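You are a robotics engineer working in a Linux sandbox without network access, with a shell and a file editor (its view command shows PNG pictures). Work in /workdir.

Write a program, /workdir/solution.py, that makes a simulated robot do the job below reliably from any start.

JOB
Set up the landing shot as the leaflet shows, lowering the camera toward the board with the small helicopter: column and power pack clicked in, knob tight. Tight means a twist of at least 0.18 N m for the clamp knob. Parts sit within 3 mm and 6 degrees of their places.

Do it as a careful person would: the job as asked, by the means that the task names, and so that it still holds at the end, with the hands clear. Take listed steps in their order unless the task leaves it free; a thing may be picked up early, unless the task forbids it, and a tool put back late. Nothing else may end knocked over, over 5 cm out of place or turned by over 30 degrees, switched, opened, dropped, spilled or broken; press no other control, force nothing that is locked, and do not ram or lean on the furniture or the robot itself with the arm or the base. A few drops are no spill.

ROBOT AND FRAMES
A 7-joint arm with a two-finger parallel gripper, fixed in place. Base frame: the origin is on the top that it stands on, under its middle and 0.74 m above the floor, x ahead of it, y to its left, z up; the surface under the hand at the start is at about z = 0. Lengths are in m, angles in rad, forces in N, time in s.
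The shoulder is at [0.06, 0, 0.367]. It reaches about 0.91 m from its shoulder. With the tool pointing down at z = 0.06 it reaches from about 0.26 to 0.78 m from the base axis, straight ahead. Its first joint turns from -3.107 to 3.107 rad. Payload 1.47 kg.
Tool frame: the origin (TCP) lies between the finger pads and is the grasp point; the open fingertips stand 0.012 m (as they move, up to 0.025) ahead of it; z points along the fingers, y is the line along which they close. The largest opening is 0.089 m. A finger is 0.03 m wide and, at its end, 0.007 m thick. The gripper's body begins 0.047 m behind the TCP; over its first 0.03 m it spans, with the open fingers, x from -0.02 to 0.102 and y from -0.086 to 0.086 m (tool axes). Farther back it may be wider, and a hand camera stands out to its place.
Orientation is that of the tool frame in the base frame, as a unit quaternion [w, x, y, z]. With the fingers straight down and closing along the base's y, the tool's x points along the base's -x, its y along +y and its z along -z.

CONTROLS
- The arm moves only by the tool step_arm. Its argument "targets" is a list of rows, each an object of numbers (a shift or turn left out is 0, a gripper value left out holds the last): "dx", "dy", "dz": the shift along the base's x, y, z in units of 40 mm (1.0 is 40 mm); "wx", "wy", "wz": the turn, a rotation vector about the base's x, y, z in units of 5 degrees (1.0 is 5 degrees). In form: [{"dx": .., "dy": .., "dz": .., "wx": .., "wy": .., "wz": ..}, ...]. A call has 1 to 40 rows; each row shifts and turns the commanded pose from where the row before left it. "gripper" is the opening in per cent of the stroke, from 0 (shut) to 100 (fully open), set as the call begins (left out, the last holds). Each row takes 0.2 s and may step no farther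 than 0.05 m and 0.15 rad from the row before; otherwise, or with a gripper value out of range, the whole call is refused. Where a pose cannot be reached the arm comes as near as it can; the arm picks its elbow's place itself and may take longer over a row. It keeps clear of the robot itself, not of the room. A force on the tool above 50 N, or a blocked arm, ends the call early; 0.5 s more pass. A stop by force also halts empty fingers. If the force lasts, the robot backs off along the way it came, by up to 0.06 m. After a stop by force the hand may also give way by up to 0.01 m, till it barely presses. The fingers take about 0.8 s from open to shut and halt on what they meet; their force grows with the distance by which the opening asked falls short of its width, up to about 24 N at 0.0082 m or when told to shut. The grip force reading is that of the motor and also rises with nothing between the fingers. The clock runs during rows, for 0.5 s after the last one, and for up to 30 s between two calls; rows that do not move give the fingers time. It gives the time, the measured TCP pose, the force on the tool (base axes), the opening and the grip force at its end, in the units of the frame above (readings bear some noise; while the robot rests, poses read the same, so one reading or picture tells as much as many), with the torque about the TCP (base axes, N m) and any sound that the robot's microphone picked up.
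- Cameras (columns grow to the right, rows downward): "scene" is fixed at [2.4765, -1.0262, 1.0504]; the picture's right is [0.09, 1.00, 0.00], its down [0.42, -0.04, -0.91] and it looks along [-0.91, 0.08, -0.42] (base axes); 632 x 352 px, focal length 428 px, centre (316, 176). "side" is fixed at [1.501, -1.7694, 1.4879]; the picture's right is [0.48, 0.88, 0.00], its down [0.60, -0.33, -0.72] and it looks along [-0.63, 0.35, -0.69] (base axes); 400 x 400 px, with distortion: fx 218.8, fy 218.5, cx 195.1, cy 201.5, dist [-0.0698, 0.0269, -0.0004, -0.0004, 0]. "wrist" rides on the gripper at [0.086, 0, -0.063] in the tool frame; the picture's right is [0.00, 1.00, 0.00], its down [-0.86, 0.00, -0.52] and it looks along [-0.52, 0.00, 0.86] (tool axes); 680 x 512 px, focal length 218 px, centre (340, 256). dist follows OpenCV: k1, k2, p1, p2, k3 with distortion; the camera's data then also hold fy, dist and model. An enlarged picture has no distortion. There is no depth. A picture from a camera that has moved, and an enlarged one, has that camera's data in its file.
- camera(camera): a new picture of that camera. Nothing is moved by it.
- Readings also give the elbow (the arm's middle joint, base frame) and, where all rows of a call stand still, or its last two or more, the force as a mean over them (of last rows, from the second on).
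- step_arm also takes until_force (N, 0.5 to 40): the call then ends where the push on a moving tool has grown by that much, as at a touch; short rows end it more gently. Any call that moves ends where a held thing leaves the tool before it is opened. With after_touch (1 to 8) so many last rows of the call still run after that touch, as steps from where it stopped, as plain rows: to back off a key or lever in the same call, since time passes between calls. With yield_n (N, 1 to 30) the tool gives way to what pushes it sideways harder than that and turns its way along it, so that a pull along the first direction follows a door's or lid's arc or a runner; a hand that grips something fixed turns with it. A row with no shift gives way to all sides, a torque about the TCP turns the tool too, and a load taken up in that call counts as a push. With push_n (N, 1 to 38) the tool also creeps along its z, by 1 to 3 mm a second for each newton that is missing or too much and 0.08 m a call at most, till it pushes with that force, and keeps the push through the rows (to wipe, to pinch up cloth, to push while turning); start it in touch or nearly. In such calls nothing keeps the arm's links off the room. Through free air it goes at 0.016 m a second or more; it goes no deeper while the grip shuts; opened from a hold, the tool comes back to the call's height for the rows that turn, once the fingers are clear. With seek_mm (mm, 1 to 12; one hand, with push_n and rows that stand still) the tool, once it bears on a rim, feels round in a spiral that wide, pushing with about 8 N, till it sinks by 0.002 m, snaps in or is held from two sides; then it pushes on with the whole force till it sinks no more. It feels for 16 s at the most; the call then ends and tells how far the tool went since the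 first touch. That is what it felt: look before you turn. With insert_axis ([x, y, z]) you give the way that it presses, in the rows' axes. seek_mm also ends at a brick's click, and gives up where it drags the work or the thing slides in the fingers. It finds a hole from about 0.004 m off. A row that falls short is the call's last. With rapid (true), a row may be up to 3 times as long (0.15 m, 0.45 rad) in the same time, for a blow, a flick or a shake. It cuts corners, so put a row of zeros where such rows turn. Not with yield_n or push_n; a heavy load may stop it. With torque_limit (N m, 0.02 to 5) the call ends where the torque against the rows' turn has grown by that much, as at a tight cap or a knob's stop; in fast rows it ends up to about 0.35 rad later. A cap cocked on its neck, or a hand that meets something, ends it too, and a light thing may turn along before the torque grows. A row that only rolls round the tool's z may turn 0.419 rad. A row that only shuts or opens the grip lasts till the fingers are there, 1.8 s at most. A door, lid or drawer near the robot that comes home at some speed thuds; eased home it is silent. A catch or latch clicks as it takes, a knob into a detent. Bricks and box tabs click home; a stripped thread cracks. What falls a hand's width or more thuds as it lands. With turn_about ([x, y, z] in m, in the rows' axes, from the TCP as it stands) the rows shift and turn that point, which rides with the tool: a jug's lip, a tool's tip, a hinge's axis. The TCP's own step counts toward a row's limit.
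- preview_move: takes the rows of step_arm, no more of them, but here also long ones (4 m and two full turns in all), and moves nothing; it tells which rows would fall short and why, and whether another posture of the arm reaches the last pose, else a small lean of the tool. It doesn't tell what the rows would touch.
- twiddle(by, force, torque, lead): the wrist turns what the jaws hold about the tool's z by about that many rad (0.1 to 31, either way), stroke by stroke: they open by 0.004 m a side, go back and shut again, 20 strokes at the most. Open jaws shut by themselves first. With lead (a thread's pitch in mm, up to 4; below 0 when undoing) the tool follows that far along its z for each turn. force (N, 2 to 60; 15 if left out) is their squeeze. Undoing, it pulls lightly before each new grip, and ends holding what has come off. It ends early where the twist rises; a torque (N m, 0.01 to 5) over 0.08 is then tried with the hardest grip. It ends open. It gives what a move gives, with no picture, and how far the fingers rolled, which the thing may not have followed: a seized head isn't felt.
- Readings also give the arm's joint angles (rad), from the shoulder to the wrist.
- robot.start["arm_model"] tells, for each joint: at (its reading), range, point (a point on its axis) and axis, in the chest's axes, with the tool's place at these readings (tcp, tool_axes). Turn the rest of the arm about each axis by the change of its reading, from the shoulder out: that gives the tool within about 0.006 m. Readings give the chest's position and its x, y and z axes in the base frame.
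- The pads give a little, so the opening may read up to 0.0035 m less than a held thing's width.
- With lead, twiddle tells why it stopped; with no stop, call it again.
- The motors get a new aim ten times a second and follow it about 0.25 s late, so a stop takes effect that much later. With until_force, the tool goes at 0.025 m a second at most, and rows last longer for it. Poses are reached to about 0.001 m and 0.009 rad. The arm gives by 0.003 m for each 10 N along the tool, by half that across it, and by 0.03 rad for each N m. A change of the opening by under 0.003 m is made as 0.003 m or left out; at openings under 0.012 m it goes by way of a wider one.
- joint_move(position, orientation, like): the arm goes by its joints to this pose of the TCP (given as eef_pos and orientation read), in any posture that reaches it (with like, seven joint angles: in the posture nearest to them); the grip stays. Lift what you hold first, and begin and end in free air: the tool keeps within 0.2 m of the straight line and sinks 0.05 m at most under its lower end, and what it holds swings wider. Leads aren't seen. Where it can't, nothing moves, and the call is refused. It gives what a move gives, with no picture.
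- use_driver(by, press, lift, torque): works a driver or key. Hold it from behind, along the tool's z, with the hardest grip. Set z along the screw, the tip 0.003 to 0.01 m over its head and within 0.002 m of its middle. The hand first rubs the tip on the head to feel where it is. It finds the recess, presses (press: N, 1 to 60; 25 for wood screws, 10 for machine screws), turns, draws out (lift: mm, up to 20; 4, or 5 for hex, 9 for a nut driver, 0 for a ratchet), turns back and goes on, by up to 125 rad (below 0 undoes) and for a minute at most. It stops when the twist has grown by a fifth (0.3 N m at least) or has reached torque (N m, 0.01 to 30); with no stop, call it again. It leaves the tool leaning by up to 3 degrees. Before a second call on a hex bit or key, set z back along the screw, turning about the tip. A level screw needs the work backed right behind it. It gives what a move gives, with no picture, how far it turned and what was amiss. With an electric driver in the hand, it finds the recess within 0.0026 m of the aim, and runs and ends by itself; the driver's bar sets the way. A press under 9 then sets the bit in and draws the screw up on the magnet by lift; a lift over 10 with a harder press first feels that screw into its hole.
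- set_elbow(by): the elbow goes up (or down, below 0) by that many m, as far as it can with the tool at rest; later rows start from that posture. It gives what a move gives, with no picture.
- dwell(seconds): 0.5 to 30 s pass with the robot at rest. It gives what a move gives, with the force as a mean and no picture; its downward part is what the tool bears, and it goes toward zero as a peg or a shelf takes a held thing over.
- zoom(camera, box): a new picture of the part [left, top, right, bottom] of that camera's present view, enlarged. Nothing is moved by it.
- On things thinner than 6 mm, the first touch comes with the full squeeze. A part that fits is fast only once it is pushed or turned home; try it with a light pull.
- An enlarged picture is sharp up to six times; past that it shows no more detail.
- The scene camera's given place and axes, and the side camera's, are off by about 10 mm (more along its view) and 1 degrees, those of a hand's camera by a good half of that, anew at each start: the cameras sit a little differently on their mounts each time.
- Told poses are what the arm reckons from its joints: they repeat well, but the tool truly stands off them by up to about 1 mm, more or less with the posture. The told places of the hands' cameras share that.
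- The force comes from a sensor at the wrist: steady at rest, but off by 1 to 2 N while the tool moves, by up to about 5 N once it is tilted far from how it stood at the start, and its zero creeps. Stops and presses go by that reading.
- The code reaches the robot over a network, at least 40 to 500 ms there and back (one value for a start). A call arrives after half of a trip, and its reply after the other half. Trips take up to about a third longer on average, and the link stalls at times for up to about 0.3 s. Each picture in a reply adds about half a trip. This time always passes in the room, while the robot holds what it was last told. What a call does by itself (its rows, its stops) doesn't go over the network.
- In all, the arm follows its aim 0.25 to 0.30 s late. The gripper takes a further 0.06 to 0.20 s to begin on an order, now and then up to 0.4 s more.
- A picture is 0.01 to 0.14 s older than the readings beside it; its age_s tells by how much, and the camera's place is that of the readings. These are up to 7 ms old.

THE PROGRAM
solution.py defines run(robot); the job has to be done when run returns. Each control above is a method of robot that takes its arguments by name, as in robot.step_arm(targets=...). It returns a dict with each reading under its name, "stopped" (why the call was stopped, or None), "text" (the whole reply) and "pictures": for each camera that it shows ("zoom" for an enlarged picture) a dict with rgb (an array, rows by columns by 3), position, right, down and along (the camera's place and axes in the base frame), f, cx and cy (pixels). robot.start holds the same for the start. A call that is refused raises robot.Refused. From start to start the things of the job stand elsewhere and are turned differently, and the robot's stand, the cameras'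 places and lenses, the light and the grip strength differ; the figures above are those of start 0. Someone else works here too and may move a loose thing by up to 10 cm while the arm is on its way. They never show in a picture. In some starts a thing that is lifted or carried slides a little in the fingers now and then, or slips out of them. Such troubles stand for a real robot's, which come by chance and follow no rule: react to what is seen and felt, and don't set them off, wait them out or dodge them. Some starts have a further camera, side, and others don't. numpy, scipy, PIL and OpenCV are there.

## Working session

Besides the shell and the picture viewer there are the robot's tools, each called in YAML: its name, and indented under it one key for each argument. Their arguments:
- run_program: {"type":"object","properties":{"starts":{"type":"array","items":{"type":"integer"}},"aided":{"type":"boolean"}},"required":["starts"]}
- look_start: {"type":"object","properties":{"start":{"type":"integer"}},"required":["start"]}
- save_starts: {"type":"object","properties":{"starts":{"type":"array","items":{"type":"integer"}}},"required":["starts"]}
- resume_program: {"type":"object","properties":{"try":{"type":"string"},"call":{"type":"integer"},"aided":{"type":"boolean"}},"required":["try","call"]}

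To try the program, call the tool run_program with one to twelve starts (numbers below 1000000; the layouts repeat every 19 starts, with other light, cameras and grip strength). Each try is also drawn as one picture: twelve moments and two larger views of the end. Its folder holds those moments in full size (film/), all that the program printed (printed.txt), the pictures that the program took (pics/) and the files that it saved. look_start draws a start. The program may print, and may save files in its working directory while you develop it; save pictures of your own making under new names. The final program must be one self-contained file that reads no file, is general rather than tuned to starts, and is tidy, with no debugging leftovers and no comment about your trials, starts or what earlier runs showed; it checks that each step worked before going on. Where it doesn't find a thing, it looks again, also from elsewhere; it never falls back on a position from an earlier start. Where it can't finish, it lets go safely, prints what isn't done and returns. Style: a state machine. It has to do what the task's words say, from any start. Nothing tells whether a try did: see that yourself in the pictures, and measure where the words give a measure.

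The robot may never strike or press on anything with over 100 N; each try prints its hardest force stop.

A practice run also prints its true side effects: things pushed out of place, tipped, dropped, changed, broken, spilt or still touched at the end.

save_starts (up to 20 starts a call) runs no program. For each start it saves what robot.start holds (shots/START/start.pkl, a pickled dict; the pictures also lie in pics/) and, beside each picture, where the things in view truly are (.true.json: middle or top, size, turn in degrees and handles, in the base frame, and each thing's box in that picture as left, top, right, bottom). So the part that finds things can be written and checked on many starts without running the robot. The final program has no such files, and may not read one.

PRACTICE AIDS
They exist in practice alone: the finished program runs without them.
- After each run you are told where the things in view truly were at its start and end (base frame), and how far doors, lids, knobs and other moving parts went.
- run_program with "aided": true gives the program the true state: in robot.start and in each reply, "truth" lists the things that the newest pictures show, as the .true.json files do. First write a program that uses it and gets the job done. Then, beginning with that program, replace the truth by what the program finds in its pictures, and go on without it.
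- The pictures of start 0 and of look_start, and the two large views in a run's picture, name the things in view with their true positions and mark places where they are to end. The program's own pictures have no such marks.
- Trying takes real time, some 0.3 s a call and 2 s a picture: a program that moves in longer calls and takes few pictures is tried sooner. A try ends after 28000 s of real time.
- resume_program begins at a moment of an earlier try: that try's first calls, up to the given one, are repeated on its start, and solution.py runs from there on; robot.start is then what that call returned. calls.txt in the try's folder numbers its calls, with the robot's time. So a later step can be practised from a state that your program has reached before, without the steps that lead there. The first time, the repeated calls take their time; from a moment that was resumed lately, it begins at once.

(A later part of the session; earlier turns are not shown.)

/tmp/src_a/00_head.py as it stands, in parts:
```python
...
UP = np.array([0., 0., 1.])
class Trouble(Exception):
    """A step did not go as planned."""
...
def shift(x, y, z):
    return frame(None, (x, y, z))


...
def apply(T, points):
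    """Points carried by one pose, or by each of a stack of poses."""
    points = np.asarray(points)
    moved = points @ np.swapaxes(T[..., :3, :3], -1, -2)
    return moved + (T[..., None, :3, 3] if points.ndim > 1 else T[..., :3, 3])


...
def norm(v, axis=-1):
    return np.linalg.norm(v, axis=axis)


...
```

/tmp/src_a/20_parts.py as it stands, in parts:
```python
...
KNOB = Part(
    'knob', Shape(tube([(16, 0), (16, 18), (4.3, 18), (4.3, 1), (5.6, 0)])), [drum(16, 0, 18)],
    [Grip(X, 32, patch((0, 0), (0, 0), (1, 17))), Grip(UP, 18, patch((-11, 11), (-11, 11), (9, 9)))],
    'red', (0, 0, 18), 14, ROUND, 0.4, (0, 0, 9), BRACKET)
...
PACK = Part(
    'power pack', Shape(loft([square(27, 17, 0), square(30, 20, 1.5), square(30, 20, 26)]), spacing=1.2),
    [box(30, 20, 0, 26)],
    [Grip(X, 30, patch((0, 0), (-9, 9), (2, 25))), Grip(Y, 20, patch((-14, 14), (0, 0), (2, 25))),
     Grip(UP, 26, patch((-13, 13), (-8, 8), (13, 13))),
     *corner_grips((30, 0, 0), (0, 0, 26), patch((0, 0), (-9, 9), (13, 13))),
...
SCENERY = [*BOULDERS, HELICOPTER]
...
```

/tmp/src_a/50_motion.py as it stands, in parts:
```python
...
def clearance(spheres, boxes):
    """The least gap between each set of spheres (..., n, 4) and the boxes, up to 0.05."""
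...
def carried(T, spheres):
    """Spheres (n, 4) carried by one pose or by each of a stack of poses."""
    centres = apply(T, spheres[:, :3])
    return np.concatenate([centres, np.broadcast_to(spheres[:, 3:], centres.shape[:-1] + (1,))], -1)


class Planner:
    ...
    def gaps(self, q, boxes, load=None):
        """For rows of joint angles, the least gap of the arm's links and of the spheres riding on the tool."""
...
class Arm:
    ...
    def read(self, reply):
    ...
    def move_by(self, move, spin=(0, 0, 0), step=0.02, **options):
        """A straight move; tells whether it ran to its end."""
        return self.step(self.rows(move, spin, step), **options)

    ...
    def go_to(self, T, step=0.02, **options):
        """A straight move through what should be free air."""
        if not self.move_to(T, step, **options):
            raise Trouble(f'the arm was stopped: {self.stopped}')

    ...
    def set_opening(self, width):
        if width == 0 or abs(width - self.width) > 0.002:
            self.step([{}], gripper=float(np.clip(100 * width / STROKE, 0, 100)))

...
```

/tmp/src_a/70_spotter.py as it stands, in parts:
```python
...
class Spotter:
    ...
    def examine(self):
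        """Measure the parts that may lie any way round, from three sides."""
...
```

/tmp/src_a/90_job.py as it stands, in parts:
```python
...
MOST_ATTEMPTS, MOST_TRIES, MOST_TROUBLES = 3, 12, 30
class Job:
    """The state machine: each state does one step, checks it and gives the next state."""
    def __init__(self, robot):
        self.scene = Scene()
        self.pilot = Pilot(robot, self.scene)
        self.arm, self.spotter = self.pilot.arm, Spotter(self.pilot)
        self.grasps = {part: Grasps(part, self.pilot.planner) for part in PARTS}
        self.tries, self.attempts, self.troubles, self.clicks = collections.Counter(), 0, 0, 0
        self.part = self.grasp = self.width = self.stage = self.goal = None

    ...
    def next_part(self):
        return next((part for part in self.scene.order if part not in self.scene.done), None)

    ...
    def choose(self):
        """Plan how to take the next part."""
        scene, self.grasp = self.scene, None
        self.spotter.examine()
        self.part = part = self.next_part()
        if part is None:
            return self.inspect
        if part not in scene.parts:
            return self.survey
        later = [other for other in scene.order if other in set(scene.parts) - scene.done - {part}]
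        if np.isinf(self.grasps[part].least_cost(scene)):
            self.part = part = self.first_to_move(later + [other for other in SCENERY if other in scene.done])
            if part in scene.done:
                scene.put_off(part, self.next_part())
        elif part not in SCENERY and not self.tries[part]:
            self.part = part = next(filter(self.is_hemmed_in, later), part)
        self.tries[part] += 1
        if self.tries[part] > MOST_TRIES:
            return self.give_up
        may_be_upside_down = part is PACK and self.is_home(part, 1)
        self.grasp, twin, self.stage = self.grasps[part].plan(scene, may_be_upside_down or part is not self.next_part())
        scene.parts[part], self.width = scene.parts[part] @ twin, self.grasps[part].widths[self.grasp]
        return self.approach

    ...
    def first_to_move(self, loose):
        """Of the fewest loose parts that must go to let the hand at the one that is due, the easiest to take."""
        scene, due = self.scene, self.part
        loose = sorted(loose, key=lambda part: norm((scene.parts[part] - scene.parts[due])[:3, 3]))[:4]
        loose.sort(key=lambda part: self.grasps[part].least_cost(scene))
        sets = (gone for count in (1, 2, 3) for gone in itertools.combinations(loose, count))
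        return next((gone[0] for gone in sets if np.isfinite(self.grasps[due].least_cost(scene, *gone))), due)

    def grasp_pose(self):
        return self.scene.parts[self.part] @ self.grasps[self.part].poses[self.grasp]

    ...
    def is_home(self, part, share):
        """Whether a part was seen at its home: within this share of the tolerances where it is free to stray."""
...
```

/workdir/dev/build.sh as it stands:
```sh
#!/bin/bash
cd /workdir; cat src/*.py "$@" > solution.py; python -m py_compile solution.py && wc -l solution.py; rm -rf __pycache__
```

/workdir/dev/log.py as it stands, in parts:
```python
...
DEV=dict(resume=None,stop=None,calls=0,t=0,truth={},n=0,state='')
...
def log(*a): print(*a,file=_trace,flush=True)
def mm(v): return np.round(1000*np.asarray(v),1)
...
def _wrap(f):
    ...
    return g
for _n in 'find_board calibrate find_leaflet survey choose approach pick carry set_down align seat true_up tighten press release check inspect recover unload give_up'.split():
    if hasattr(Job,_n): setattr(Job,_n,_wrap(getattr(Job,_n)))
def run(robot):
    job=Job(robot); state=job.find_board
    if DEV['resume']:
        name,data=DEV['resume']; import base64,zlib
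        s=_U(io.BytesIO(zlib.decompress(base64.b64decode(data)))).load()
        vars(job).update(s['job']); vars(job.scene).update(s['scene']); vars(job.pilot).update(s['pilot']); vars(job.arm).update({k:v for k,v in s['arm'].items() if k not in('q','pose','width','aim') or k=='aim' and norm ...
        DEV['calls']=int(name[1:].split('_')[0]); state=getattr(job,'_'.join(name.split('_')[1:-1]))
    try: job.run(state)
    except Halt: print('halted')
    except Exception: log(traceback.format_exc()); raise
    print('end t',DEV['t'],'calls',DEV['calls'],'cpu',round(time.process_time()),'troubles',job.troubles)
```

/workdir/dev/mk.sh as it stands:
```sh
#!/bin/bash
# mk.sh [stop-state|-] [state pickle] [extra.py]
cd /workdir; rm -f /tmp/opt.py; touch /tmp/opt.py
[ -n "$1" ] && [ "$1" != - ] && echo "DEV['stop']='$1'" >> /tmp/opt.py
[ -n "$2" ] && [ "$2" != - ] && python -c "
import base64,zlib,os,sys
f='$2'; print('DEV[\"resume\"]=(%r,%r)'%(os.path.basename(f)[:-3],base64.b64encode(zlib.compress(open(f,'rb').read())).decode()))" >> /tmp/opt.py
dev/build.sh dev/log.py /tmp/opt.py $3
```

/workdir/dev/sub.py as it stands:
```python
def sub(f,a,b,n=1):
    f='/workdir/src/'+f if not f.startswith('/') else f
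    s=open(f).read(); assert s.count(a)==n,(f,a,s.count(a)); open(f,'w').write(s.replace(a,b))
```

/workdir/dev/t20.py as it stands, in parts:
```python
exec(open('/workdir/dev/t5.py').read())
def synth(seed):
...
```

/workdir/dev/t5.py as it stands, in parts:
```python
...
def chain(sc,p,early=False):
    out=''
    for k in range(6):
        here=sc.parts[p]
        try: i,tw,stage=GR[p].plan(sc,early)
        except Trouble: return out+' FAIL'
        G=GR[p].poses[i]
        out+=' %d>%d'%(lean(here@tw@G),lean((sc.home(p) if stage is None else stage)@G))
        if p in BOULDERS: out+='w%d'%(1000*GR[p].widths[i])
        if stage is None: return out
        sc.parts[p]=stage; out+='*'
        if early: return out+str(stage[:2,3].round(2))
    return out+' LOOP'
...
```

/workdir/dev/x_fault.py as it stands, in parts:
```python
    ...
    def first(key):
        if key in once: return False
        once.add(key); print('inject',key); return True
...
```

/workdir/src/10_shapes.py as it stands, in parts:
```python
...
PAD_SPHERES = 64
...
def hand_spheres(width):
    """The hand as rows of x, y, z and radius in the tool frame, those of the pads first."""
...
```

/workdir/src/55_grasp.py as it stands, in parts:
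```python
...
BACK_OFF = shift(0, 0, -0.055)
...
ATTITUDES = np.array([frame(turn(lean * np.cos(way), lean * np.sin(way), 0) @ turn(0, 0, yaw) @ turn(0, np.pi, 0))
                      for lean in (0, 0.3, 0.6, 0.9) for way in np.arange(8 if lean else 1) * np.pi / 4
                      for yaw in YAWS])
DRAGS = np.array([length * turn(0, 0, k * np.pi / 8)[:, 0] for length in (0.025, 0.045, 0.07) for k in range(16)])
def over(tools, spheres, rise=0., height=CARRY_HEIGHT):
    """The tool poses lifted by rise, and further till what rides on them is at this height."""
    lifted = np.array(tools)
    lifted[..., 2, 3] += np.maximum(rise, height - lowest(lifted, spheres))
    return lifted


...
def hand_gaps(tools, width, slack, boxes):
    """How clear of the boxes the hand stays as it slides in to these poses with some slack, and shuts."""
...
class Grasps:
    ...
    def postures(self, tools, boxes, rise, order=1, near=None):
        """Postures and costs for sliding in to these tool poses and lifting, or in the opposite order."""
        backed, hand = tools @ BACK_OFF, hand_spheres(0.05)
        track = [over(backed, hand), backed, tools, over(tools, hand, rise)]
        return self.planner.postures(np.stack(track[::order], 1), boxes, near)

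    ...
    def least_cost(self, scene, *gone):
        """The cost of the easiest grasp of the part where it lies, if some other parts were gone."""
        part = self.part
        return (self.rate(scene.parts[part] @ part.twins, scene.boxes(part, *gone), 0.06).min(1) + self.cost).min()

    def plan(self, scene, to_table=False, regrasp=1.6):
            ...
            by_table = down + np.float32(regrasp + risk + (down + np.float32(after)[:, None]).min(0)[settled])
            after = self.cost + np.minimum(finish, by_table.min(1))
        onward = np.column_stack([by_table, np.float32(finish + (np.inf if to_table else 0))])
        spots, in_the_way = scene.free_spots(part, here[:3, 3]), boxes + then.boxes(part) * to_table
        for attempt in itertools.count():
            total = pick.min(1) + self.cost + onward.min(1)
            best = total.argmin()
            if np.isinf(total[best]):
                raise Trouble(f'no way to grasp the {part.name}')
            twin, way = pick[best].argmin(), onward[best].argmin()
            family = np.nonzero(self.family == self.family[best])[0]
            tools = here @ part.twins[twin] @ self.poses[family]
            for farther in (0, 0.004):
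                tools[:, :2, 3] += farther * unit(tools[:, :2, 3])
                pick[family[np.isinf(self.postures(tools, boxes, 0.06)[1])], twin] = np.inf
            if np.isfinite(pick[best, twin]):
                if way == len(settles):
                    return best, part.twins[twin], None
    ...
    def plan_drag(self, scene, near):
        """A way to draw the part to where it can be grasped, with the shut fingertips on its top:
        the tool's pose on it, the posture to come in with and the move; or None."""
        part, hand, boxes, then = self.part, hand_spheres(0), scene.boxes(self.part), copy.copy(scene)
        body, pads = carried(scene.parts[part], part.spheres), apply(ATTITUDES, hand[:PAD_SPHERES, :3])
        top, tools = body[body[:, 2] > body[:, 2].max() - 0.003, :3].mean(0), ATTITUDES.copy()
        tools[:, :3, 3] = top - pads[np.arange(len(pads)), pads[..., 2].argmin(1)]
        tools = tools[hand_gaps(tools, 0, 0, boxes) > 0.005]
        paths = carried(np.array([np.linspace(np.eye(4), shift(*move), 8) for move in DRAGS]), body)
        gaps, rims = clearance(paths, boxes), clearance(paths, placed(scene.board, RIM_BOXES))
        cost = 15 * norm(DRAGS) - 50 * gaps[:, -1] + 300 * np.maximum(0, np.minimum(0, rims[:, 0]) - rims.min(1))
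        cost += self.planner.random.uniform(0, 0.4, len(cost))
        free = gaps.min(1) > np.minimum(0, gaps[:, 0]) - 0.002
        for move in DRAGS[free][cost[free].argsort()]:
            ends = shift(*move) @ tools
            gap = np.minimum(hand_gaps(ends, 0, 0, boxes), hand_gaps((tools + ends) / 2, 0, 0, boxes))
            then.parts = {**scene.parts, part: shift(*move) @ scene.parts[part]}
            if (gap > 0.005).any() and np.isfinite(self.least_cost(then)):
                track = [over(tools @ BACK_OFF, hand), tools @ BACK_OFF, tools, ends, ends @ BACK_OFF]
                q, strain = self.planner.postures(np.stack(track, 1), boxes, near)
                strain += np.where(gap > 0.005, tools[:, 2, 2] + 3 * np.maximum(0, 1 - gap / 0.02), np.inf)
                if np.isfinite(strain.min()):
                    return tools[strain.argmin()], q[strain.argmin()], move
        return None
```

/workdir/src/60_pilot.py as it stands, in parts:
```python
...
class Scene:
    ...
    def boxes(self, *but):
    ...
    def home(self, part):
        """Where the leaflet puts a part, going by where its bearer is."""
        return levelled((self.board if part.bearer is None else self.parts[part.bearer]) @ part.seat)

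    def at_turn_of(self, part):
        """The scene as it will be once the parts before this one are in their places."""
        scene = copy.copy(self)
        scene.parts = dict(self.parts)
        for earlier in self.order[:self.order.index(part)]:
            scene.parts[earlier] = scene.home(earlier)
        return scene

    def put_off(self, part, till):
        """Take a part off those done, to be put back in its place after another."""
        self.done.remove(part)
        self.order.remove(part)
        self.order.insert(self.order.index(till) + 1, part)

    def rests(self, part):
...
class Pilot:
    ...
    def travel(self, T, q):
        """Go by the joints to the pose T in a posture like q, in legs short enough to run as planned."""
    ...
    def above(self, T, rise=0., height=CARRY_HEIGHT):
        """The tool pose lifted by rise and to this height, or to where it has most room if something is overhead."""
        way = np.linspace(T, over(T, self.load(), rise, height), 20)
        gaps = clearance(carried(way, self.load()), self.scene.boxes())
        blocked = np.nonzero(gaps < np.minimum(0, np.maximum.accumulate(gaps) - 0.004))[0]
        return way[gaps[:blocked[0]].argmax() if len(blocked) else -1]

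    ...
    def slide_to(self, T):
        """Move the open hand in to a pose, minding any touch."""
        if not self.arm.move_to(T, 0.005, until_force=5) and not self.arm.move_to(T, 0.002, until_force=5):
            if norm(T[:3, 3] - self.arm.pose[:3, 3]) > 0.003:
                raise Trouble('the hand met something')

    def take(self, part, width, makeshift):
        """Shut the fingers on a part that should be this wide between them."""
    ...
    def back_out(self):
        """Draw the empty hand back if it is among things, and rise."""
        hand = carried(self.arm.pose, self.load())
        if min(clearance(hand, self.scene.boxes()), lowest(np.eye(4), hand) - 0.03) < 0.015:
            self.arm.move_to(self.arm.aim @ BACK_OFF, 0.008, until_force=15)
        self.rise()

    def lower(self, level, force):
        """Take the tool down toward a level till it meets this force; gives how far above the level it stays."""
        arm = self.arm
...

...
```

```bash
cd /workdir; cat /tmp/a.txt; cat > /tmp/e.py <<'E'
exec(open('/workdir/dev/sub.py').read())
sub('90_job.py',"""        if np.isinf(self.grasps[part].least_cost(scene)):
            self.part = part = self.first_to_move(later + [other for other in SCENERY if other in scene.done])
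            if part in scene.done:
                scene.put_off(part, self.next_part())
        elif part not in SCENERY and not self.tries[part]:
""","""        if np.isinf(self.grasps[part].least_cost(scene)):
            self.part = part = self.first_to_move(later)
            if part is self.next_part():
                return self.drag
        elif part not in SCENERY and not self.tries[part]:
""")
E
sed -n '/Fetching a part/,/def grasp_pose/p' src/90_job.py; ls runs/059_start15 runs/059_start7 | grep -E "^s.*(choose|recover)_knob"
```

```text
 140 ..|..|dd|dd|dd|..|..|..| 22
  40 ..|..| d|  |  |  |..|. | 21
    # Fetching a part
    def choose(self):
        """Plan how to take the next part."""
        scene, self.grasp = self.scene, None
        self.spotter.examine()
        self.part = part = self.next_part()
        if part is None:
            return self.inspect
        if part not in scene.parts:
            return self.survey
        later = [other for other in scene.order if other in set(scene.parts) - scene.done - {part}]
        if np.isinf(self.grasps[part].least_cost(scene)):
            self.part = part = self.first_to_move(later + [other for other in SCENERY if other in scene.done])
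            if part in scene.done:
                scene.put_off(part, self.next_part())
        elif part not in SCENERY and not self.tries[part]:
            self.part = part = next(filter(self.is_hemmed_in, later), part)
        self.tries[part] += 1
        if self.tries[part] > MOST_TRIES:
            return self.give_up
        may_be_upside_down = part is PACK and self.is_home(part, 1)
        self.grasp, twin, self.stage = self.grasps[part].plan(scene, may_be_upside_down or part is not self.next_part())
        scene.parts[part], self.width = scene.parts[part] @ twin, self.grasps[part].widths[self.grasp]
        return self.approach

    def is_hemmed_in(self, part):
        """Whether a later part should be moved now, as the rig would be in the way of getting it."""
        scene, cost = self.scene, self.grasps[part].least_cost
        return self.tries[part] < 4 and cost(scene.at_turn_of(part)) > cost(scene) + 1

    def first_to_move(self, loose):
        """Of the fewest loose parts that must go to let the hand at the one that is due, the easiest to take."""
        scene, due = self.scene, self.part
        loose = sorted(loose, key=lambda part: norm((scene.parts[part] - scene.parts[due])[:3, 3]))[:4]
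        loose.sort(key=lambda part: self.grasps[part].least_cost(scene))
        sets = (gone for count in (1, 2, 3) for gone in itertools.combinations(loose, count))
        return next((gone[0] for gone in sets if np.isfinite(self.grasps[due].least_cost(scene, *gone))), due)

    def grasp_pose(self):
s211_recover_knob.pk
s233_choose_knob.pk
s233_recover_knob.pk
s234_choose_knob.pk
s241_recover_knob.pk
s242_choose_knob.pk
s249_recover_knob.pk
s250_choose_knob.pk
s257_recover_knob.pk
s258_choose_knob.pk
s269_recover_knob.pk
s270_choose_knob.pk
s278_recover_knob.pk
s279_choose_knob.pk
s286_recover_knob.pk
s287_choose_knob.pk
s295_recover_knob.pk
s296_choose_knob.pk
s303_recover_knob.pk
s304_choose_knob.pk
s312_recover_knob.pk
s313_choose_knob.pk
s321_recover_knob.pk
s322_choose_knob.pk
s258_recover_knob.pk
s281_choose_knob.pk
s281_recover_knob.pk
s282_choose_knob.pk
s293_recover_knob.pk
s294_choose_knob.pk
s304_recover_knob.pk
s305_choose_knob.pk
s317_recover_knob.pk
s318_choose_knob.pk
s330_recover_knob.pk
s331_choose_knob.pk
s343_recover_knob.pk
s344_choose_knob.pk
s356_recover_knob.pk
s357_choose_knob.pk
s369_recover_knob.pk
s370_choose_knob.pk
s382_recover_knob.pk
s383_choose_knob.pk
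s395_recover_knob.pk
s396_choose_knob.pk
s408_recover_knob.pk
s409_choose_knob.pk
```

```bash
cd /workdir; pkill -f t32.py; cat > /tmp/e.py <<'E'
exec(open('/workdir/dev/sub.py').read())
s=open('/workdir/src/90_job.py').read()
a=s.index("    # Fetching a part"); b=s.index("    def grasp_pose(self):")
new='''    def later_parts(self):
        return [part for part in self.scene.order if part in self.scene.parts and part not in self.scene.done][1:]

    # Fetching a part
    def choose(self):
        """Decide which part to take: the one that is due, unless a later one should be moved first."""
        self.grasp = None
        self.spotter.examine()
        self.part = part = self.next_part()
        if part is None:
            return self.inspect
        if part not in self.scene.parts:
            return self.survey
        if part not in SCENERY and not self.tries[part]:
            self.part = next(filter(self.is_hemmed_in, self.later_parts()), part)
        return self.plan

    def is_hemmed_in(self, part):
        """Whether a later part should be moved now, as the rig would be in the way of getting it."""
        scene, cost = self.scene, self.grasps[part].least_cost
        return self.tries[part] < 4 and cost(scene.at_turn_of(part)) > cost(scene) + 1

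    def plan(self):
        """Plan how to take the part, and whether it goes home or to another place on the table."""
        scene, part, is_due = self.scene, self.part, self.part is self.next_part()
        self.tries[part] += 1
        if self.tries[part] > MOST_TRIES:
            return self.give_up
        may_be_upside_down = part is PACK and self.is_home(part, 1)
        plan = self.grasps[part].plan(scene, may_be_upside_down or not is_due)
        if plan is None:
            return self.make_room
        self.grasp, twin, self.stage = plan
        scene.parts[part], self.width = scene.parts[part] @ twin, self.grasps[part].widths[self.grasp]
        return self.approach

    def make_room(self):
        """Get at a part that can't be grasped: move a later one, or draw it out, or take placed scenery away."""
        scene, part, self.pull = self.scene, self.part, None
        if part is not self.next_part():
            raise Trouble(f'no way to move the {part.name}')
        blocker = self.blocker(self.later_parts())
        if blocker is None and not self.is_home(part, 3):
            self.pull = self.grasps[part].plan_drag(scene, self.arm.q)
        if blocker is None and (self.pull is None or self.tries[part] > 5):
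            blocker = self.blocker(self.later_parts() + [other for other in SCENERY if other in scene.done])
        if blocker is not None:
            scene.put_off(blocker, part)
            self.part = blocker
            return self.plan
        if self.pull is None:
            raise Trouble(f'no way to grasp the {part.name}')
        return self.drag

    def blocker(self, loose):
        """Of the fewest loose parts that must go to let the hand at the one that is due, the easiest to take."""
        scene, cost = self.scene, self.grasps[self.part].least_cost
        loose = sorted(loose, key=lambda part: norm((scene.parts[part] - scene.parts[self.part])[:3, 3]))[:4]
        loose.sort(key=lambda part: self.grasps[part].least_cost(scene))
        sets, now = (gone for count in (1, 2, 3) for gone in itertools.combinations(loose, count)), cost(scene)
        return next((gone[0] for gone in sets if cost(scene, *gone) < now - 0.5), None)

    def drag(self):
        """Draw the part into the open with the shut fingertips on its top."""
        arm, pilot, scene, (tool, q, move) = self.arm, self.pilot, self.scene, self.pull
        arm.set_opening(0)
        pilot.travel(pilot.above(tool @ BACK_OFF), q)
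        arm.go_to(tool @ BACK_OFF)
        pilot.slide_to(shift(0, 0, 0.005) @ tool)
        if pilot.lower(tool[2, 3], 3) < -0.004:
            raise Trouble(f'the fingertips missed the {self.part.name}')
        arm.move_by(-0.001 * UP)
        start = arm.pose
        arm.move_by(move, step=0.004, until_force=10)
        scene.parts[self.part] = shift(*(arm.pose - start)[:2, 3], 0) @ scene.parts[self.part]
        scene.unsure.add(self.part)
        arm.move_by(0.004 * UP)
        pilot.back_out()
        return self.choose

'''
s=s[:a].rstrip('\n')+'\n\n'+new+s[b:]
open('/workdir/src/90_job.py','w').write(s)
sub('90_job.py',"self.stage = self.goal = None","self.stage = self.goal = self.pull = None")
sub('55_grasp.py',"""                raise Trouble(f'no way to grasp the {part.name}')
""","""                return None
""")
sub('55_grasp.py',"""table at which to set the part down, if it is to go there or can't well be taken straight home.\"\"\"""",
"""table at which to set the part down, if it is to go there or can't well be taken straight home; or None.\"\"\"""")
sub('55_grasp.py',"""        free = gaps.min(1) > np.minimum(0, gaps[:, 0]) - 0.002
""","""        free, now = gaps.min(1) > np.minimum(0, gaps[:, 0]) - 0.002, self.least_cost(scene)
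""")
sub('55_grasp.py',"np.isfinite(self.least_cost(then))","self.least_cost(then) < now - 0.5")
sub('60_pilot.py',"""        \"\"\"Take a part off those done, to be put back in its place after another.\"\"\"
        self.done.remove(part)
        self.order.remove(part)
        self.order.insert(self.order.index(till) + 1, part)
""","""        \"\"\"If a part is done, undo that and give it a new turn after another.\"\"\"
        if part in self.done:
            self.done.remove(part)
            self.order.remove(part)
            self.order.insert(self.order.index(till) + 1, part)
""")
sub('/workdir/dev/log.py',"survey choose approach","survey choose plan make_room drag approach")
sub('/workdir/dev/log.py',"vars(job.scene).update(s['scene']);","vars(job.scene).update(s['scene']);")
sub('/workdir/dev/t5.py',"        except Trouble: return out+' FAIL'","        except TypeError: return out+' FAIL'")
E
python /tmp/e.py; dev/mk.sh carry_lamp runs/059_start15/s234_choose_knob.pk; ls runs/059_start15/s234*
```

```text
2287 solution.py
runs/059_start15/s234_choose_knob.pk
runs/059_start15/s234_survey_knob.pk
```

resume_program:
  try: "059_start15"
  call: 234
  aided: true

```text
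start 15: the program ran to its end; ended at 1005 s after 203 calls; force stops 0; side effects: ls lamp is still touched; picture: runs/060_start15/film.png
truly, at the start (base frame, m): black boulder middle [0.315, 0.054, 0.015], turned 56.0 degrees; white boulder middle [0.106, 0.259, 0.015], turned 84.0 degrees; small helicopter middle [0.248, 0.178, 0.035], turned 132.0 degrees; camera bracket middle [0.742, 0.355, 0.009], turned 67.0 degrees; ring lamp middle [0.65, 0.074, 0.017], turned 88.0 degrees; descent camera middle [0.616, 0.191, 0.038], turned -113.0 degrees; column middle [0.231, 0.389, 0.015], turned -134.0 degrees; clamp knob middle [0.449, 0.135, 0.009], turned 109.0 degrees; power pack middle [0.778, 0.251, 0.01], turned -119.0 degrees
truly, at the end (base frame, m): black boulder middle [0.334, 0.25, 0.033], turned 0.0 degrees; white boulder middle [0.508, 0.306, 0.033], turned 1.0 degrees; small helicopter middle [0.42, 0.264, 0.053], turned -180.0 degrees; camera bracket middle [0.42, 0.311, 0.167], turned 0.0 degrees; ring lamp middle [0.65, 0.074, 0.104], turned 88.0 degrees; descent camera middle [0.616, 0.191, 0.038], turned -113.0 degrees; column middle [0.42, 0.37, 0.104], turned 180.0 degrees; clamp knob middle [0.42, 0.37, 0.185], turned -167.0 degrees; power pack middle [0.778, 0.251, 0.01], turned -119.0 degrees
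carry: the arm was stopped: the held thing left the tool; the commanded pose is now the measured one
halted
end t 1005.2 calls 437 cpu 214 troubles 3
```

```bash
cd /workdir; cut -c1-200 runs/060_start15/trace.txt | grep -v swing | head -120
```

```text
== choose_knob t 0 call 234 cpu 11
  locate v003_choose_knob knob 0.62 err [-0.6 -0.6  0.1] tilt 13/14
== plan_knob t 395.4 call 241 cpu 13
== make_room_knob t 395.4 call 241 cpu 16
== drag_knob t 395.4 call 241 cpu 31
   #242 step_arm 1 [0 0 0] {'gripper': 0.0} -> [347.9 277.3 136.5] F [-0.3 -0.2  0.1] T [ 30. -30.  30.] w 0.0 
   #245 step_arm 1 [  0.    0.  -10.7]  -> [348.1 318.2  94.7] F [-0.3 -0.3 -0.3] T [ 40. -60.  60.] w 0.0 
   #246 step_arm 11 [ 43.2   0.1 -29.2] {'until_force': 5} -> [392.2 318.2  65.1] F [-0.7 -0.1 -0.3] T [  20. -100.   30.] w 0.0 
   #247 step_arm 5 [ 0.   0.  -9.9] {'until_force': 3} -> [391.3 319.4  60.9] F [-0.7 -0.3  1.1] T [ 40. -50.  70.] w 0.0 stopped in row 4: touch
  left 0.4
   #248 step_arm 1 [ 0.  0. -1.]  -> [391.5 319.2  60.9] F [-0.4  0.5  2.6] T [ 50. -50.  90.] w 0.0 
   #249 step_arm 7 [-25.   0.   0.] {'until_force': 10} -> [365.9 318.5  59.5] F [-0.3 -0.2 -0.2] T [ 30. -40.  40.] w 0.0 
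   #250 step_arm 1 [0. 0. 4.]  -> [366.3 318.5  63.7] F [-0.4 -0.3 -0.3] T [ 30. -80.  40.] w 0.0 
   #251 step_arm 7 [-43.1   0.2  34.2] {'until_force': 15} -> [322.3 318.8  97.9] F [-0.5 -0.5 -0.4] T [  60. -100.   70.] w 0.0 
   #252 step_arm 1 [0.  0.  7.3]  -> [322.3 318.5 105.6] F [-0.5 -0.3 -0.2] T [ 40. -70.  50.] w 0.0 
== choose_knob t 431.7 call 252 cpu 31
  locate v006_choose_knob knob 0.73 err [-0.4  0.1  1.1] tilt 23/23
== plan_knob t 444.6 call 259 cpu 34
== make_room_knob t 444.6 call 259 cpu 35
== drag_knob t 444.6 call 259 cpu 49
   #260 step_arm 1 [0 0 0] {'gripper': 0.0} -> [330.3 257.4 142.4] F [-0.3 -0.1 -0.4] T [ 30. -60.  30.] w 0.0 
   #263 step_arm 1 [ 0.   0.  -9.4]  -> [345.5 315.3  96.3] F [-0.5 -0.5 -0.1] T [ 60. -50.  80.] w 0.0 
   #264 step_arm 11 [ 43.   -0.1 -29.3] {'until_force': 5} -> [388.2 314.6  66. ] F [-0.2 -0.6 -0.3] T [ 60. -60.  90.] w 0.0 
   #265 step_arm 5 [ 0.   0.  -9.8] {'until_force': 3} -> [388.2 315.1  63.8] F [-0.4 -0.6  0.7] T [ 40. -20.  80.] w 0.0 stopped in row 3: touch
  left 2.1
   #266 step_arm 1 [ 0.  0. -1.]  -> [388.5 315.1  63.8] F [-0.3 -0.9  2.6] T [ 10. -60.  70.] w 0.0 
   #267 step_arm 7 [-25.   0.   0.] {'until_force': 10} -> [363.2 315.4  63.2] F [-0.3 -0.3 -0.4] T [ 50. -70.  60.] w 0.0 
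   #268 step_arm 1 [0. 0. 4.]  -> [362.6 314.9  67.3] F [-0.7 -0.3 -0.6] T [  40. -140.   50.] w 0.0 
   #269 step_arm 7 [-43.    0.   34.3] {'until_force': 15} -> [320.  315.3 101.3] F [-0.2 -0.2  0.1] T [30.  0. 40.] w 0.0 
   #270 step_arm 1 [0. 0. 4.]  -> [320.2 315.4 105.5] F [-0.5 -0.3 -0.2] T [ 40. -70.  50.] w 0.0 
== choose_knob t 477.5 call 270 cpu 49
  locate v009_choose_knob knob 0.75 err [-0.3 -0.4  0.3] tilt 21/20
== plan_knob t 490.2 call 278 cpu 52
== make_room_knob t 490.2 call 278 cpu 53
== drag_knob t 490.2 call 278 cpu 67
   #279 step_arm 1 [0 0 0] {'gripper': 0.0} -> [346.8 286.6 155.8] F [-0.1 -0.   0.2] T [-10.  10.  20.] w 0.0 
   #282 step_arm 1 [  0.    0.  -10.6]  -> [342.5 317.7  95.2] F [-0.7 -0.2  0. ] T [ 30. -70.  50.] w 0.0 
   #283 step_arm 11 [ 43.2  -0.1 -29.3] {'until_force': 5} -> [385.9 317.2  64.9] F [-0.4 -0.4  0.1] T [ 50. -30.  70.] w 0.0 
   #284 step_arm 5 [ 0.   0.  -9.8] {'until_force': 3} -> [385.9 317.3  62.2] F [-1.   0.   0.3] T [  0. -80.  20.] w 0.0 stopped in row 4: touch
  left 1.7
   #285 step_arm 1 [ 0.  0. -1.]  -> [386.  317.3  62.1] F [-1.3 -0.6  2.7] T [-50. -70.   0.] w 0.0 
   #286 step_arm 7 [-25.   0.   0.] {'until_force': 10} -> [360.3 317.6  60.8] F [-0.6 -0.3  0.1] T [ 40. -40.  50.] w 0.0 
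   #287 step_arm 1 [0. 0. 4.]  -> [360.7 317.9  65.3] F [-0.3 -0.4 -0.2] T [ 50. -50.  60.] w 0.0 
   #288 step_arm 7 [-43.1   0.2  34.1] {'until_force': 15} -> [317.2 317.4  99.7] F [-0.5 -0.3 -0.1] T [ 40. -60.  60.] w 0.0 
   #289 step_arm 1 [0.  0.  5.9]  -> [317.2 316.9 105. ] F [-0.2 -0.3 -0.6] T [ 40. -80.  50.] w 0.0 
== choose_knob t 524.9 call 289 cpu 67
  locate v012_choose_knob knob 0.73 err [-1.   0.4  0.9] tilt 19/19
== plan_knob t 537.5 call 297 cpu 70
== make_room_knob t 537.5 call 297 cpu 71
== plan_helicopter t 537.5 call 297 cpu 95
== approach_helicopter t 537.5 call 297 cpu 95
   #298 step_arm 1 [0 0 0] {'gripper': 57.995} -> [344.3 287.8 155. ] F [-0.1  0.1  0.2] T [-10. -10.  20.] w 51.3 
  locate v014_approach_helicopter helicopter 0.66 err [ 0.7 -1.8 -0.1] -179.8
== pick_helicopter t 574.5 call 304 cpu 97
   #305 step_arm 5 [  8.2  -2.1 -84.8]  -> [427.  190.6  95. ] F [-0.3 -0.2  0.3] T [-50.  20. -30.] w 51.3 
  locate v015_pick_helicopter helicopter 0.9 err [-0.  -1.7 -0.5] 0.0
   #308 step_arm 1 [-0.8  0.1 -0.4]  -> [427.  190.7  94.3] F [-0.1  0.2  0.1] T [-20.  10.  10.] w 51.3 
   #309 step_arm 12 [-5.9 54.7  0.1] {'until_force': 5} -> [420.5 245.6  94.7] F [-0.3 -0.8 -0.1] T [  0.  10. -50.] w 51.3 
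   #310 step_arm 1 [0 0 0] {'gripper': 0.0} -> [420.4 246.   94.9] F [-0.2 -0.6  0.2] T [ 10.  20. -40.] w 29.9 
   #311 step_arm 3 [ 0.   0.  29.6]  -> [420.7 245.9 124.7] F [ 0.  -0.5 -0.6] T [10. 10.  0.] w 29.9 
== carry_helicopter t 583.8 call 311 cpu 97
  held v016_carry_helicopter sup [0.64] 0.64 2 change [-0.   0.9 -0.2] [ 0.3 -0.2  0.3] err [ 0.2 -1.1 -0.9] 0.3
   #315 joint_move 0 [0 0 0]  -> [429.5 -66.4 151.1] F [-1.8 -5.3  0.8] T [-150.    0. -290.] w 0.0 stopped: the held thing left the tool; the commanded pose is now the measured one
  TROUBLE the arm was stopped: the held thing left the tool; the commanded pose is now the measured one
== recover_helicopter t 596.4 call 315 cpu 105
   #316 step_arm 3 [0 0 0]  -> [430.4 -61.2 152.4] F [-0.4  0.  -0.1] T [ 10.  10. -40.] w 0.0 
== survey_helicopter t 597.6 call 316 cpu 105
  locate v018_survey_helicopter helicopter 0.15 err [-396.   140.9   13.8] tilt 0/101
  locate v019_survey_helicopter helicopter 0.66 err [ 0.6 -0.3 -0.3] tilt 100/101
  locate v022_survey_helicopter helicopter 0.61 err [-0.5  0.2  0.3] tilt 101/101
== choose_helicopter t 620.3 call 326 cpu 126
== plan_knob t 620.3 call 326 cpu 126
== approach_knob t 620.3 call 326 cpu 127
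   #327 step_arm 1 [0 0 0] {'gripper': 60.811} -> [625.5  30.6 215. ] F [0.2 0.1 0.8] T [ 20. -60.  30.] w 53.9 
  locate v024_approach_knob knob 1.23 err [-1.4 -1.1  0.4] tilt 19/19
== pick_knob t 644.9 call 334 cpu 131
   #335 step_arm 1 [0 0 0] {'gripper': 45.045} -> [357.4 279.6 118.7] F [-0.3 -0.2 -0.1] T [ 20. -40.  10.] w 40.0 
   #336 step_arm 2 [ -1.3  -3.  -25.9]  -> [355.8 276.3  92.7] F [ 0.1 -0.2  0. ] T [20. 10. 50.] w 40.0 
  locate v025_pick_knob knob 1.35 err [-1.1 -1.1 -0. ] tilt 18/19
   #339 step_arm 1 [0.8 0.1 0.1]  -> [356.5 276.4  92.9] F [-0.2 -0.4 -0.2] T [ 60. -30.  40.] w 40.0 
   #340 step_arm 11 [ 32.   28.5 -34.4] {'until_force': 5} -> [388.3 304.7  58.9] F [-0.2  0.   0. ] T [  0. -10.  10.] w 40.0 
   #341 step_arm 1 [0 0 0] {'gripper': 0.0} -> [388.3 304.6  59. ] F [-0.2 -0.1  0.1] T [  0. -30.  10.] w 31.9 
   #342 step_arm 2 [ 0.   0.  20.5]  -> [388.2 304.6  79.3] F [-0.3 -0.1 -0.1] T [  0. -10.   0.] w 31.9 
== carry_knob t 653.7 call 342 cpu 131
  held v026_carry_knob sup [0.88] 0.89 2 change [-0.   0.2  0.1] [-0.   0.1 -0. ] err [-1.2 -0.9  0.4] 
== set_down_knob t 674.8 call 347 cpu 144
  held v027_set_down_knob sup [0.91] 0.91 2 change [ 0.  -0.  -0.2] [-0.  -0.1  0. ] err [ 0.7 -0.1  0.8] -117.8
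   #349 step_arm 4 [  0.    0.  -65.1] {'until_force': 10} -> [464.1  71.5  64.4] F [0.1 0.4 0.8] T [ -80. -130.   70.] w 31.9 
   #350 step_arm 18 [  0.    0.  -34.9] {'until_force': 3} -> [464.2  71.2  35.3] F [0.  0.1 1.7] T [-20. -70.  30.] w 31.7 stopped in row 18: touch
  left 0.5
   #351 step_arm 1 [0 0 0] {'gripper': 62.162} -> [464.2  71.2  35.2] F [0.2 0.1 0.9] T [-40. -70.  30.] w 55.7 
   #352 step_arm 7 [ 46.2 -12.1  27.3]  -> [510.5  59.4  63. ] F [0.3 0.2 0.7] T [-60. -60.  60.] w 55.7 
   #353 step_arm 5 [ 0.   0.  49.6]  -> [510.4  60.2 112.2] F [0.3 0.1 0.4] T [-40. -30.  40.] w 55.7 
== choose_knob t 687.1 call 353 cpu 145
  locate v030_choose_knob knob 0.8 err [-0.1  0.3  0.6] 167.6
== plan_knob t 701.0 call 362 cpu 147
== approach_knob t 701.0 call 362 cpu 148
  locate v032_approach_knob knob 1.3 err [-0.6  0.1  0.6] 75.3
== pick_knob t 709.5 call 366 cpu 149
   #367 step_arm 1 [ -0.5  -0.2 -19.5]  -> [447.7  75.3  87.5] F [-0.5  0.3  0.2] T [-40. -70.  30.] w 55.7 
  locate v033_pick_knob knob 1.29 err [-0.5  0.3  0.5] 76.0
   #370 step_arm 1 [ 0.3  0.1 -0.1]  -> [448.6  75.3  87.6] F [-0.3  0.   0.5] T [  0. -50.  20.] w 55.7 
   #371 step_arm 12 [ -0.   -0.  -55.1] {'until_force': 5} -> [449.1  75.1  32. ] F [0.  0.5 0.3] T [-60. -10.  20.] w 55.7 
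   #372 step_arm 1 [0 0 0] {'gripper': 0.0} -> [449.   75.1  32.1] F [0.  0.3 0.6] T [-50. -20.  20.] w 31.2 
   #373 step_arm 8 [ 0.   0.  86.3]  -> [448.3  75.4 118.8] F [-0.1 -0.1  0.2] T [ 10. -20.  20.] w 31.2 
== carry_knob t 718.7 call 373 cpu 149
  held v034_carry_knob sup [0.79] 0.85 2 change [-1.2 -0.1 -0.9] [-0.  -0.8  0. ] err [-1.5  0.5 -0.6] 77.0
== align_knob t 723.9 call 377 cpu 149
  held v035_align_knob sup [0.78] 0.8 21 change [-0.  -0.1  0.1] [-0.  0.  0.] err [-1.1 -0.9 -0.1] 77.7
  seat v035_align_knob sup 0.82 change [ 0.4 -0.1 -0.2] -0.1
   #379 step_arm 3 [  0.4  -0.1 -22.3] {'until_force': 10} -> [421.7 369.9 231.9] F [-0.3  0.1  0.3] T [-20. -50.  30.] w 31.2 
  held v036_align_knob sup [0.82] 0.82 2 change [0.1 0.  0. ] [ 0.  -0.1 -0. ] err [-1.2 -0.5 -0.4] 77.7
  seat v036_align_knob sup 0.8 change [ 0.5 -0.1 -0.3] -0.1
   #381 step_arm 1 [ 0.1 -0.1 -0.1] {'until_force': 10} -> [421.6 369.8 232. ] F [-0.1  0.1  0.1] T [-30. -20.  20.] w 31.2 
== seat_knob t 727.1 call 381 cpu 150
   #382 step_arm 11 [  0.   0. -20.] {'until_force': 5} -> [421.4 369.6 220.2] F [-0.7  0.2  0.8] T [-20. -10.  30.] w 31.2 stopped in row 9: touch
  left 3.3
   #383 step_arm 3 [0 0 0] {'push_n': 8, 'seek_mm': 3, 'insert_axis': [0, 0, -1]} -> [420.8 370.3 215.2] F [-1.1 -0.4  7.8] T [ 0. 70. 30.] w 31.2 the tool went since the first touch: [-0.0007, 0.0004
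== tighten_knob t 736.2 call 383 cpu 150
   #384 twiddle 0 [0 0 0] {'by': 20, 'force': 15, 'torque': 0.26, 'lead': 1.25} -> [420.7 370.4 212.3] F [-0.  -0.2  0.2] T [  0. -20.  20.] w 47.3 fingers rolled: 17.977 | strokes: 7
```

```bash
cd /workdir; cat > dev/x_drag.py <<'E'


RNG=np.random.default_rng(1); N=[0]
def choose(self):
    arm,pilot,scene=self.arm,self.pilot,self.scene
    self.spotter.examine()
    if N[0]>=12: raise Halt
    k=N[0]; N[0]+=1; self.part=part=(KNOB,PACK)[k%2]; hand=hand_spheres(0); boxes=scene.boxes(part)
    if part not in scene.parts: return self.survey
    body,pads=carried(scene.parts[part],part.spheres),apply(ATTITUDES,hand[:PAD_SPHERES,:3])
    top,tools=body[body[:,2]>body[:,2].max()-0.003,:3].mean(0),ATTITUDES.copy()
    tools[:,:3,3]=top-pads[np.arange(len(pads)),pads[...,2].argmin(1)]
    tools=tools[(hand_gaps(tools,0,0,boxes)>.01)&(tools[:,2,2]>-.9)]
    for _ in range(200):
        tool=tools[RNG.integers(len(tools))]; move=DRAGS[16+RNG.integers(16)]; end=shift(*move)@tool
        if move@tool[:3,2]>0.01 or clearance(body+np.r_[move,0],boxes)<.02 or hand_gaps(end[None],0,0,boxes)[0]<.01: continue
        q,c=pilot.planner.postures(np.array([[over(tool@BACK_OFF,hand),tool@BACK_OFF,tool,end,end@BACK_OFF]]),boxes,arm.q)
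        if c[0]<1.5: break
    arm.set_opening(0); pilot.travel(pilot.above(tool@BACK_OFF),q[0]); arm.go_to(tool@BACK_OFF); pilot.slide_to(shift(0,0,.005)@tool); pilot.lower(tool[2,3],3)
    start=arm.pose; before=apply(scene.parts[part],part.shape.middle); mode=k//2%3
    if mode==0: arm.move_by(-0.002*UP); arm.move_by(move,step=.004,until_force=10)
    if mode==1: arm.move_by(move,step=.003,push_n=5,insert_axis=[0,0,-1])
    if mode==2: arm.move_by(move,step=.003,push_n=4,insert_axis=[0,0,-1],until_force=10)
    went=(arm.pose-start)[:3,3]; scene.parts[part]=shift(*went[:2]*.7,0)@scene.parts[part]; scene.unsure.add(part)
    arm.move_by(.004*UP); pilot.back_out(); self.spotter.examine()
    print('drag',part.name,'mode',mode,'tool down',np.round(tool[2,:3],2).tolist(),'went',mm(went),'part',mm(np.array(DEV['truth'][part]['centre'])-before),DEV['truth'][part]['tilt'])
    return self.choose
Job.choose=_wrap(choose)
E
dev/mk.sh - - dev/x_drag.py
```

```text
2313 solution.py
```

run_program:
  starts: [3]
  aided: true

```text
start 3: the program ran to its end; ended at 450 s after 228 calls; force stops 0; side effects: none; picture: runs/061_start3/film.png
truly, at the start (base frame, m): black boulder middle [0.26, 0.067, 0.015], turned -11.0 degrees; white boulder middle [0.226, -0.011, 0.015], turned 47.0 degrees; small helicopter middle [0.249, 0.185, 0.035], turned 97.0 degrees; camera bracket middle [0.676, -0.005, 0.009], turned -169.0 degrees; ring lamp middle [0.696, 0.159, 0.017], turned 142.0 degrees; descent camera middle [0.595, 0.036, 0.038], turned 84.0 degrees; column middle [0.111, 0.277, 0.015], turned -157.0 degrees; clamp knob middle [0.374, -0.013, 0.009], turned -158.0 degrees; power pack middle [0.341, 0.048, 0.01], turned 12.0 degrees
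truly, at the end (base frame, m): black boulder middle [0.26, 0.067, 0.015], turned -11.0 degrees; white boulder middle [0.226, -0.011, 0.015], turned 47.0 degrees; small helicopter middle [0.249, 0.185, 0.035], turned 97.0 degrees; camera bracket middle [0.676, -0.005, 0.009], turned -169.0 degrees; ring lamp middle [0.696, 0.159, 0.017], turned 142.0 degrees; descent camera middle [0.595, 0.036, 0.038], turned 84.0 degrees; column middle [0.111, 0.277, 0.015], turned -157.0 degrees; clamp knob middle [0.419, -0.156, 0.009], turned -158.0 degrees; power pack middle [0.437, -0.004, 0.01], turned 12.0 degrees; camera rig leaflet middle [0.507, 0.443, 0.133], turned 1.0 degrees
drag knob mode 0 tool down [-0.68, 0.39, -0.62] went [ 41.9 -17.   -0.3] part [ 41.6 -15.3   0.1] 0
drag power pack mode 0 tool down [0.0, 0.78, -0.62] went [ 41.8 -16.1   0.1] part [ 42.  -14.    0.2] 90
drag knob mode 1 tool down [-0.4, 0.4, -0.83] went [ 17.6 -40.7  -1.1] part [ 19.2 -42.5  -0. ] 0
drag power pack mode 1 tool down [-0.78, 0.0, -0.62] went [-45.2   0.1  -0.1] part [-44.8  -0.3  -0.7] 90
drag knob mode 2 tool down [-0.4, 0.4, -0.83] went [44.9 -0.1  0.1] part [44.6 -0.6 -0.1] 0
drag power pack mode 2 tool down [0.68, -0.39, -0.62] went [  0.2 -44.3   0.2] part [  0.7 -44.2  -1. ] 90
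drag knob mode 0 tool down [0.2, 0.76, -0.62] went [-44.3  -0.6  -0.4] part [-46.6  -1.2  -0.1] 0
drag power pack mode 0 tool down [0.78, -0.0, -0.62] went [16.9 41.7 -0.2] part [16.8 41.4 -1.5] 90
drag knob mode 1 tool down [-0.56, 0.0, -0.83] went [  1.  -44.6   0.1] part [  1.3 -44.1  -0.4] 0
drag power pack mode 1 tool down [-0.4, 0.4, -0.83] went [ 41.  -17.3   0. ] part [ 40.2 -17.5  -1.3] 90
drag knob mode 2 tool down [-0.55, -0.15, -0.83] went [-17.5 -42.   -0.5] part [-14.9 -37.6  -0.4] 0
drag power pack mode 2 tool down [-0.15, -0.55, -0.83] went [ 41.3 -17.1  -0.2] part [ 40.7 -16.7  -1. ] 90
halted
end t 450.2 calls 228 cpu 88 troubles 0
```

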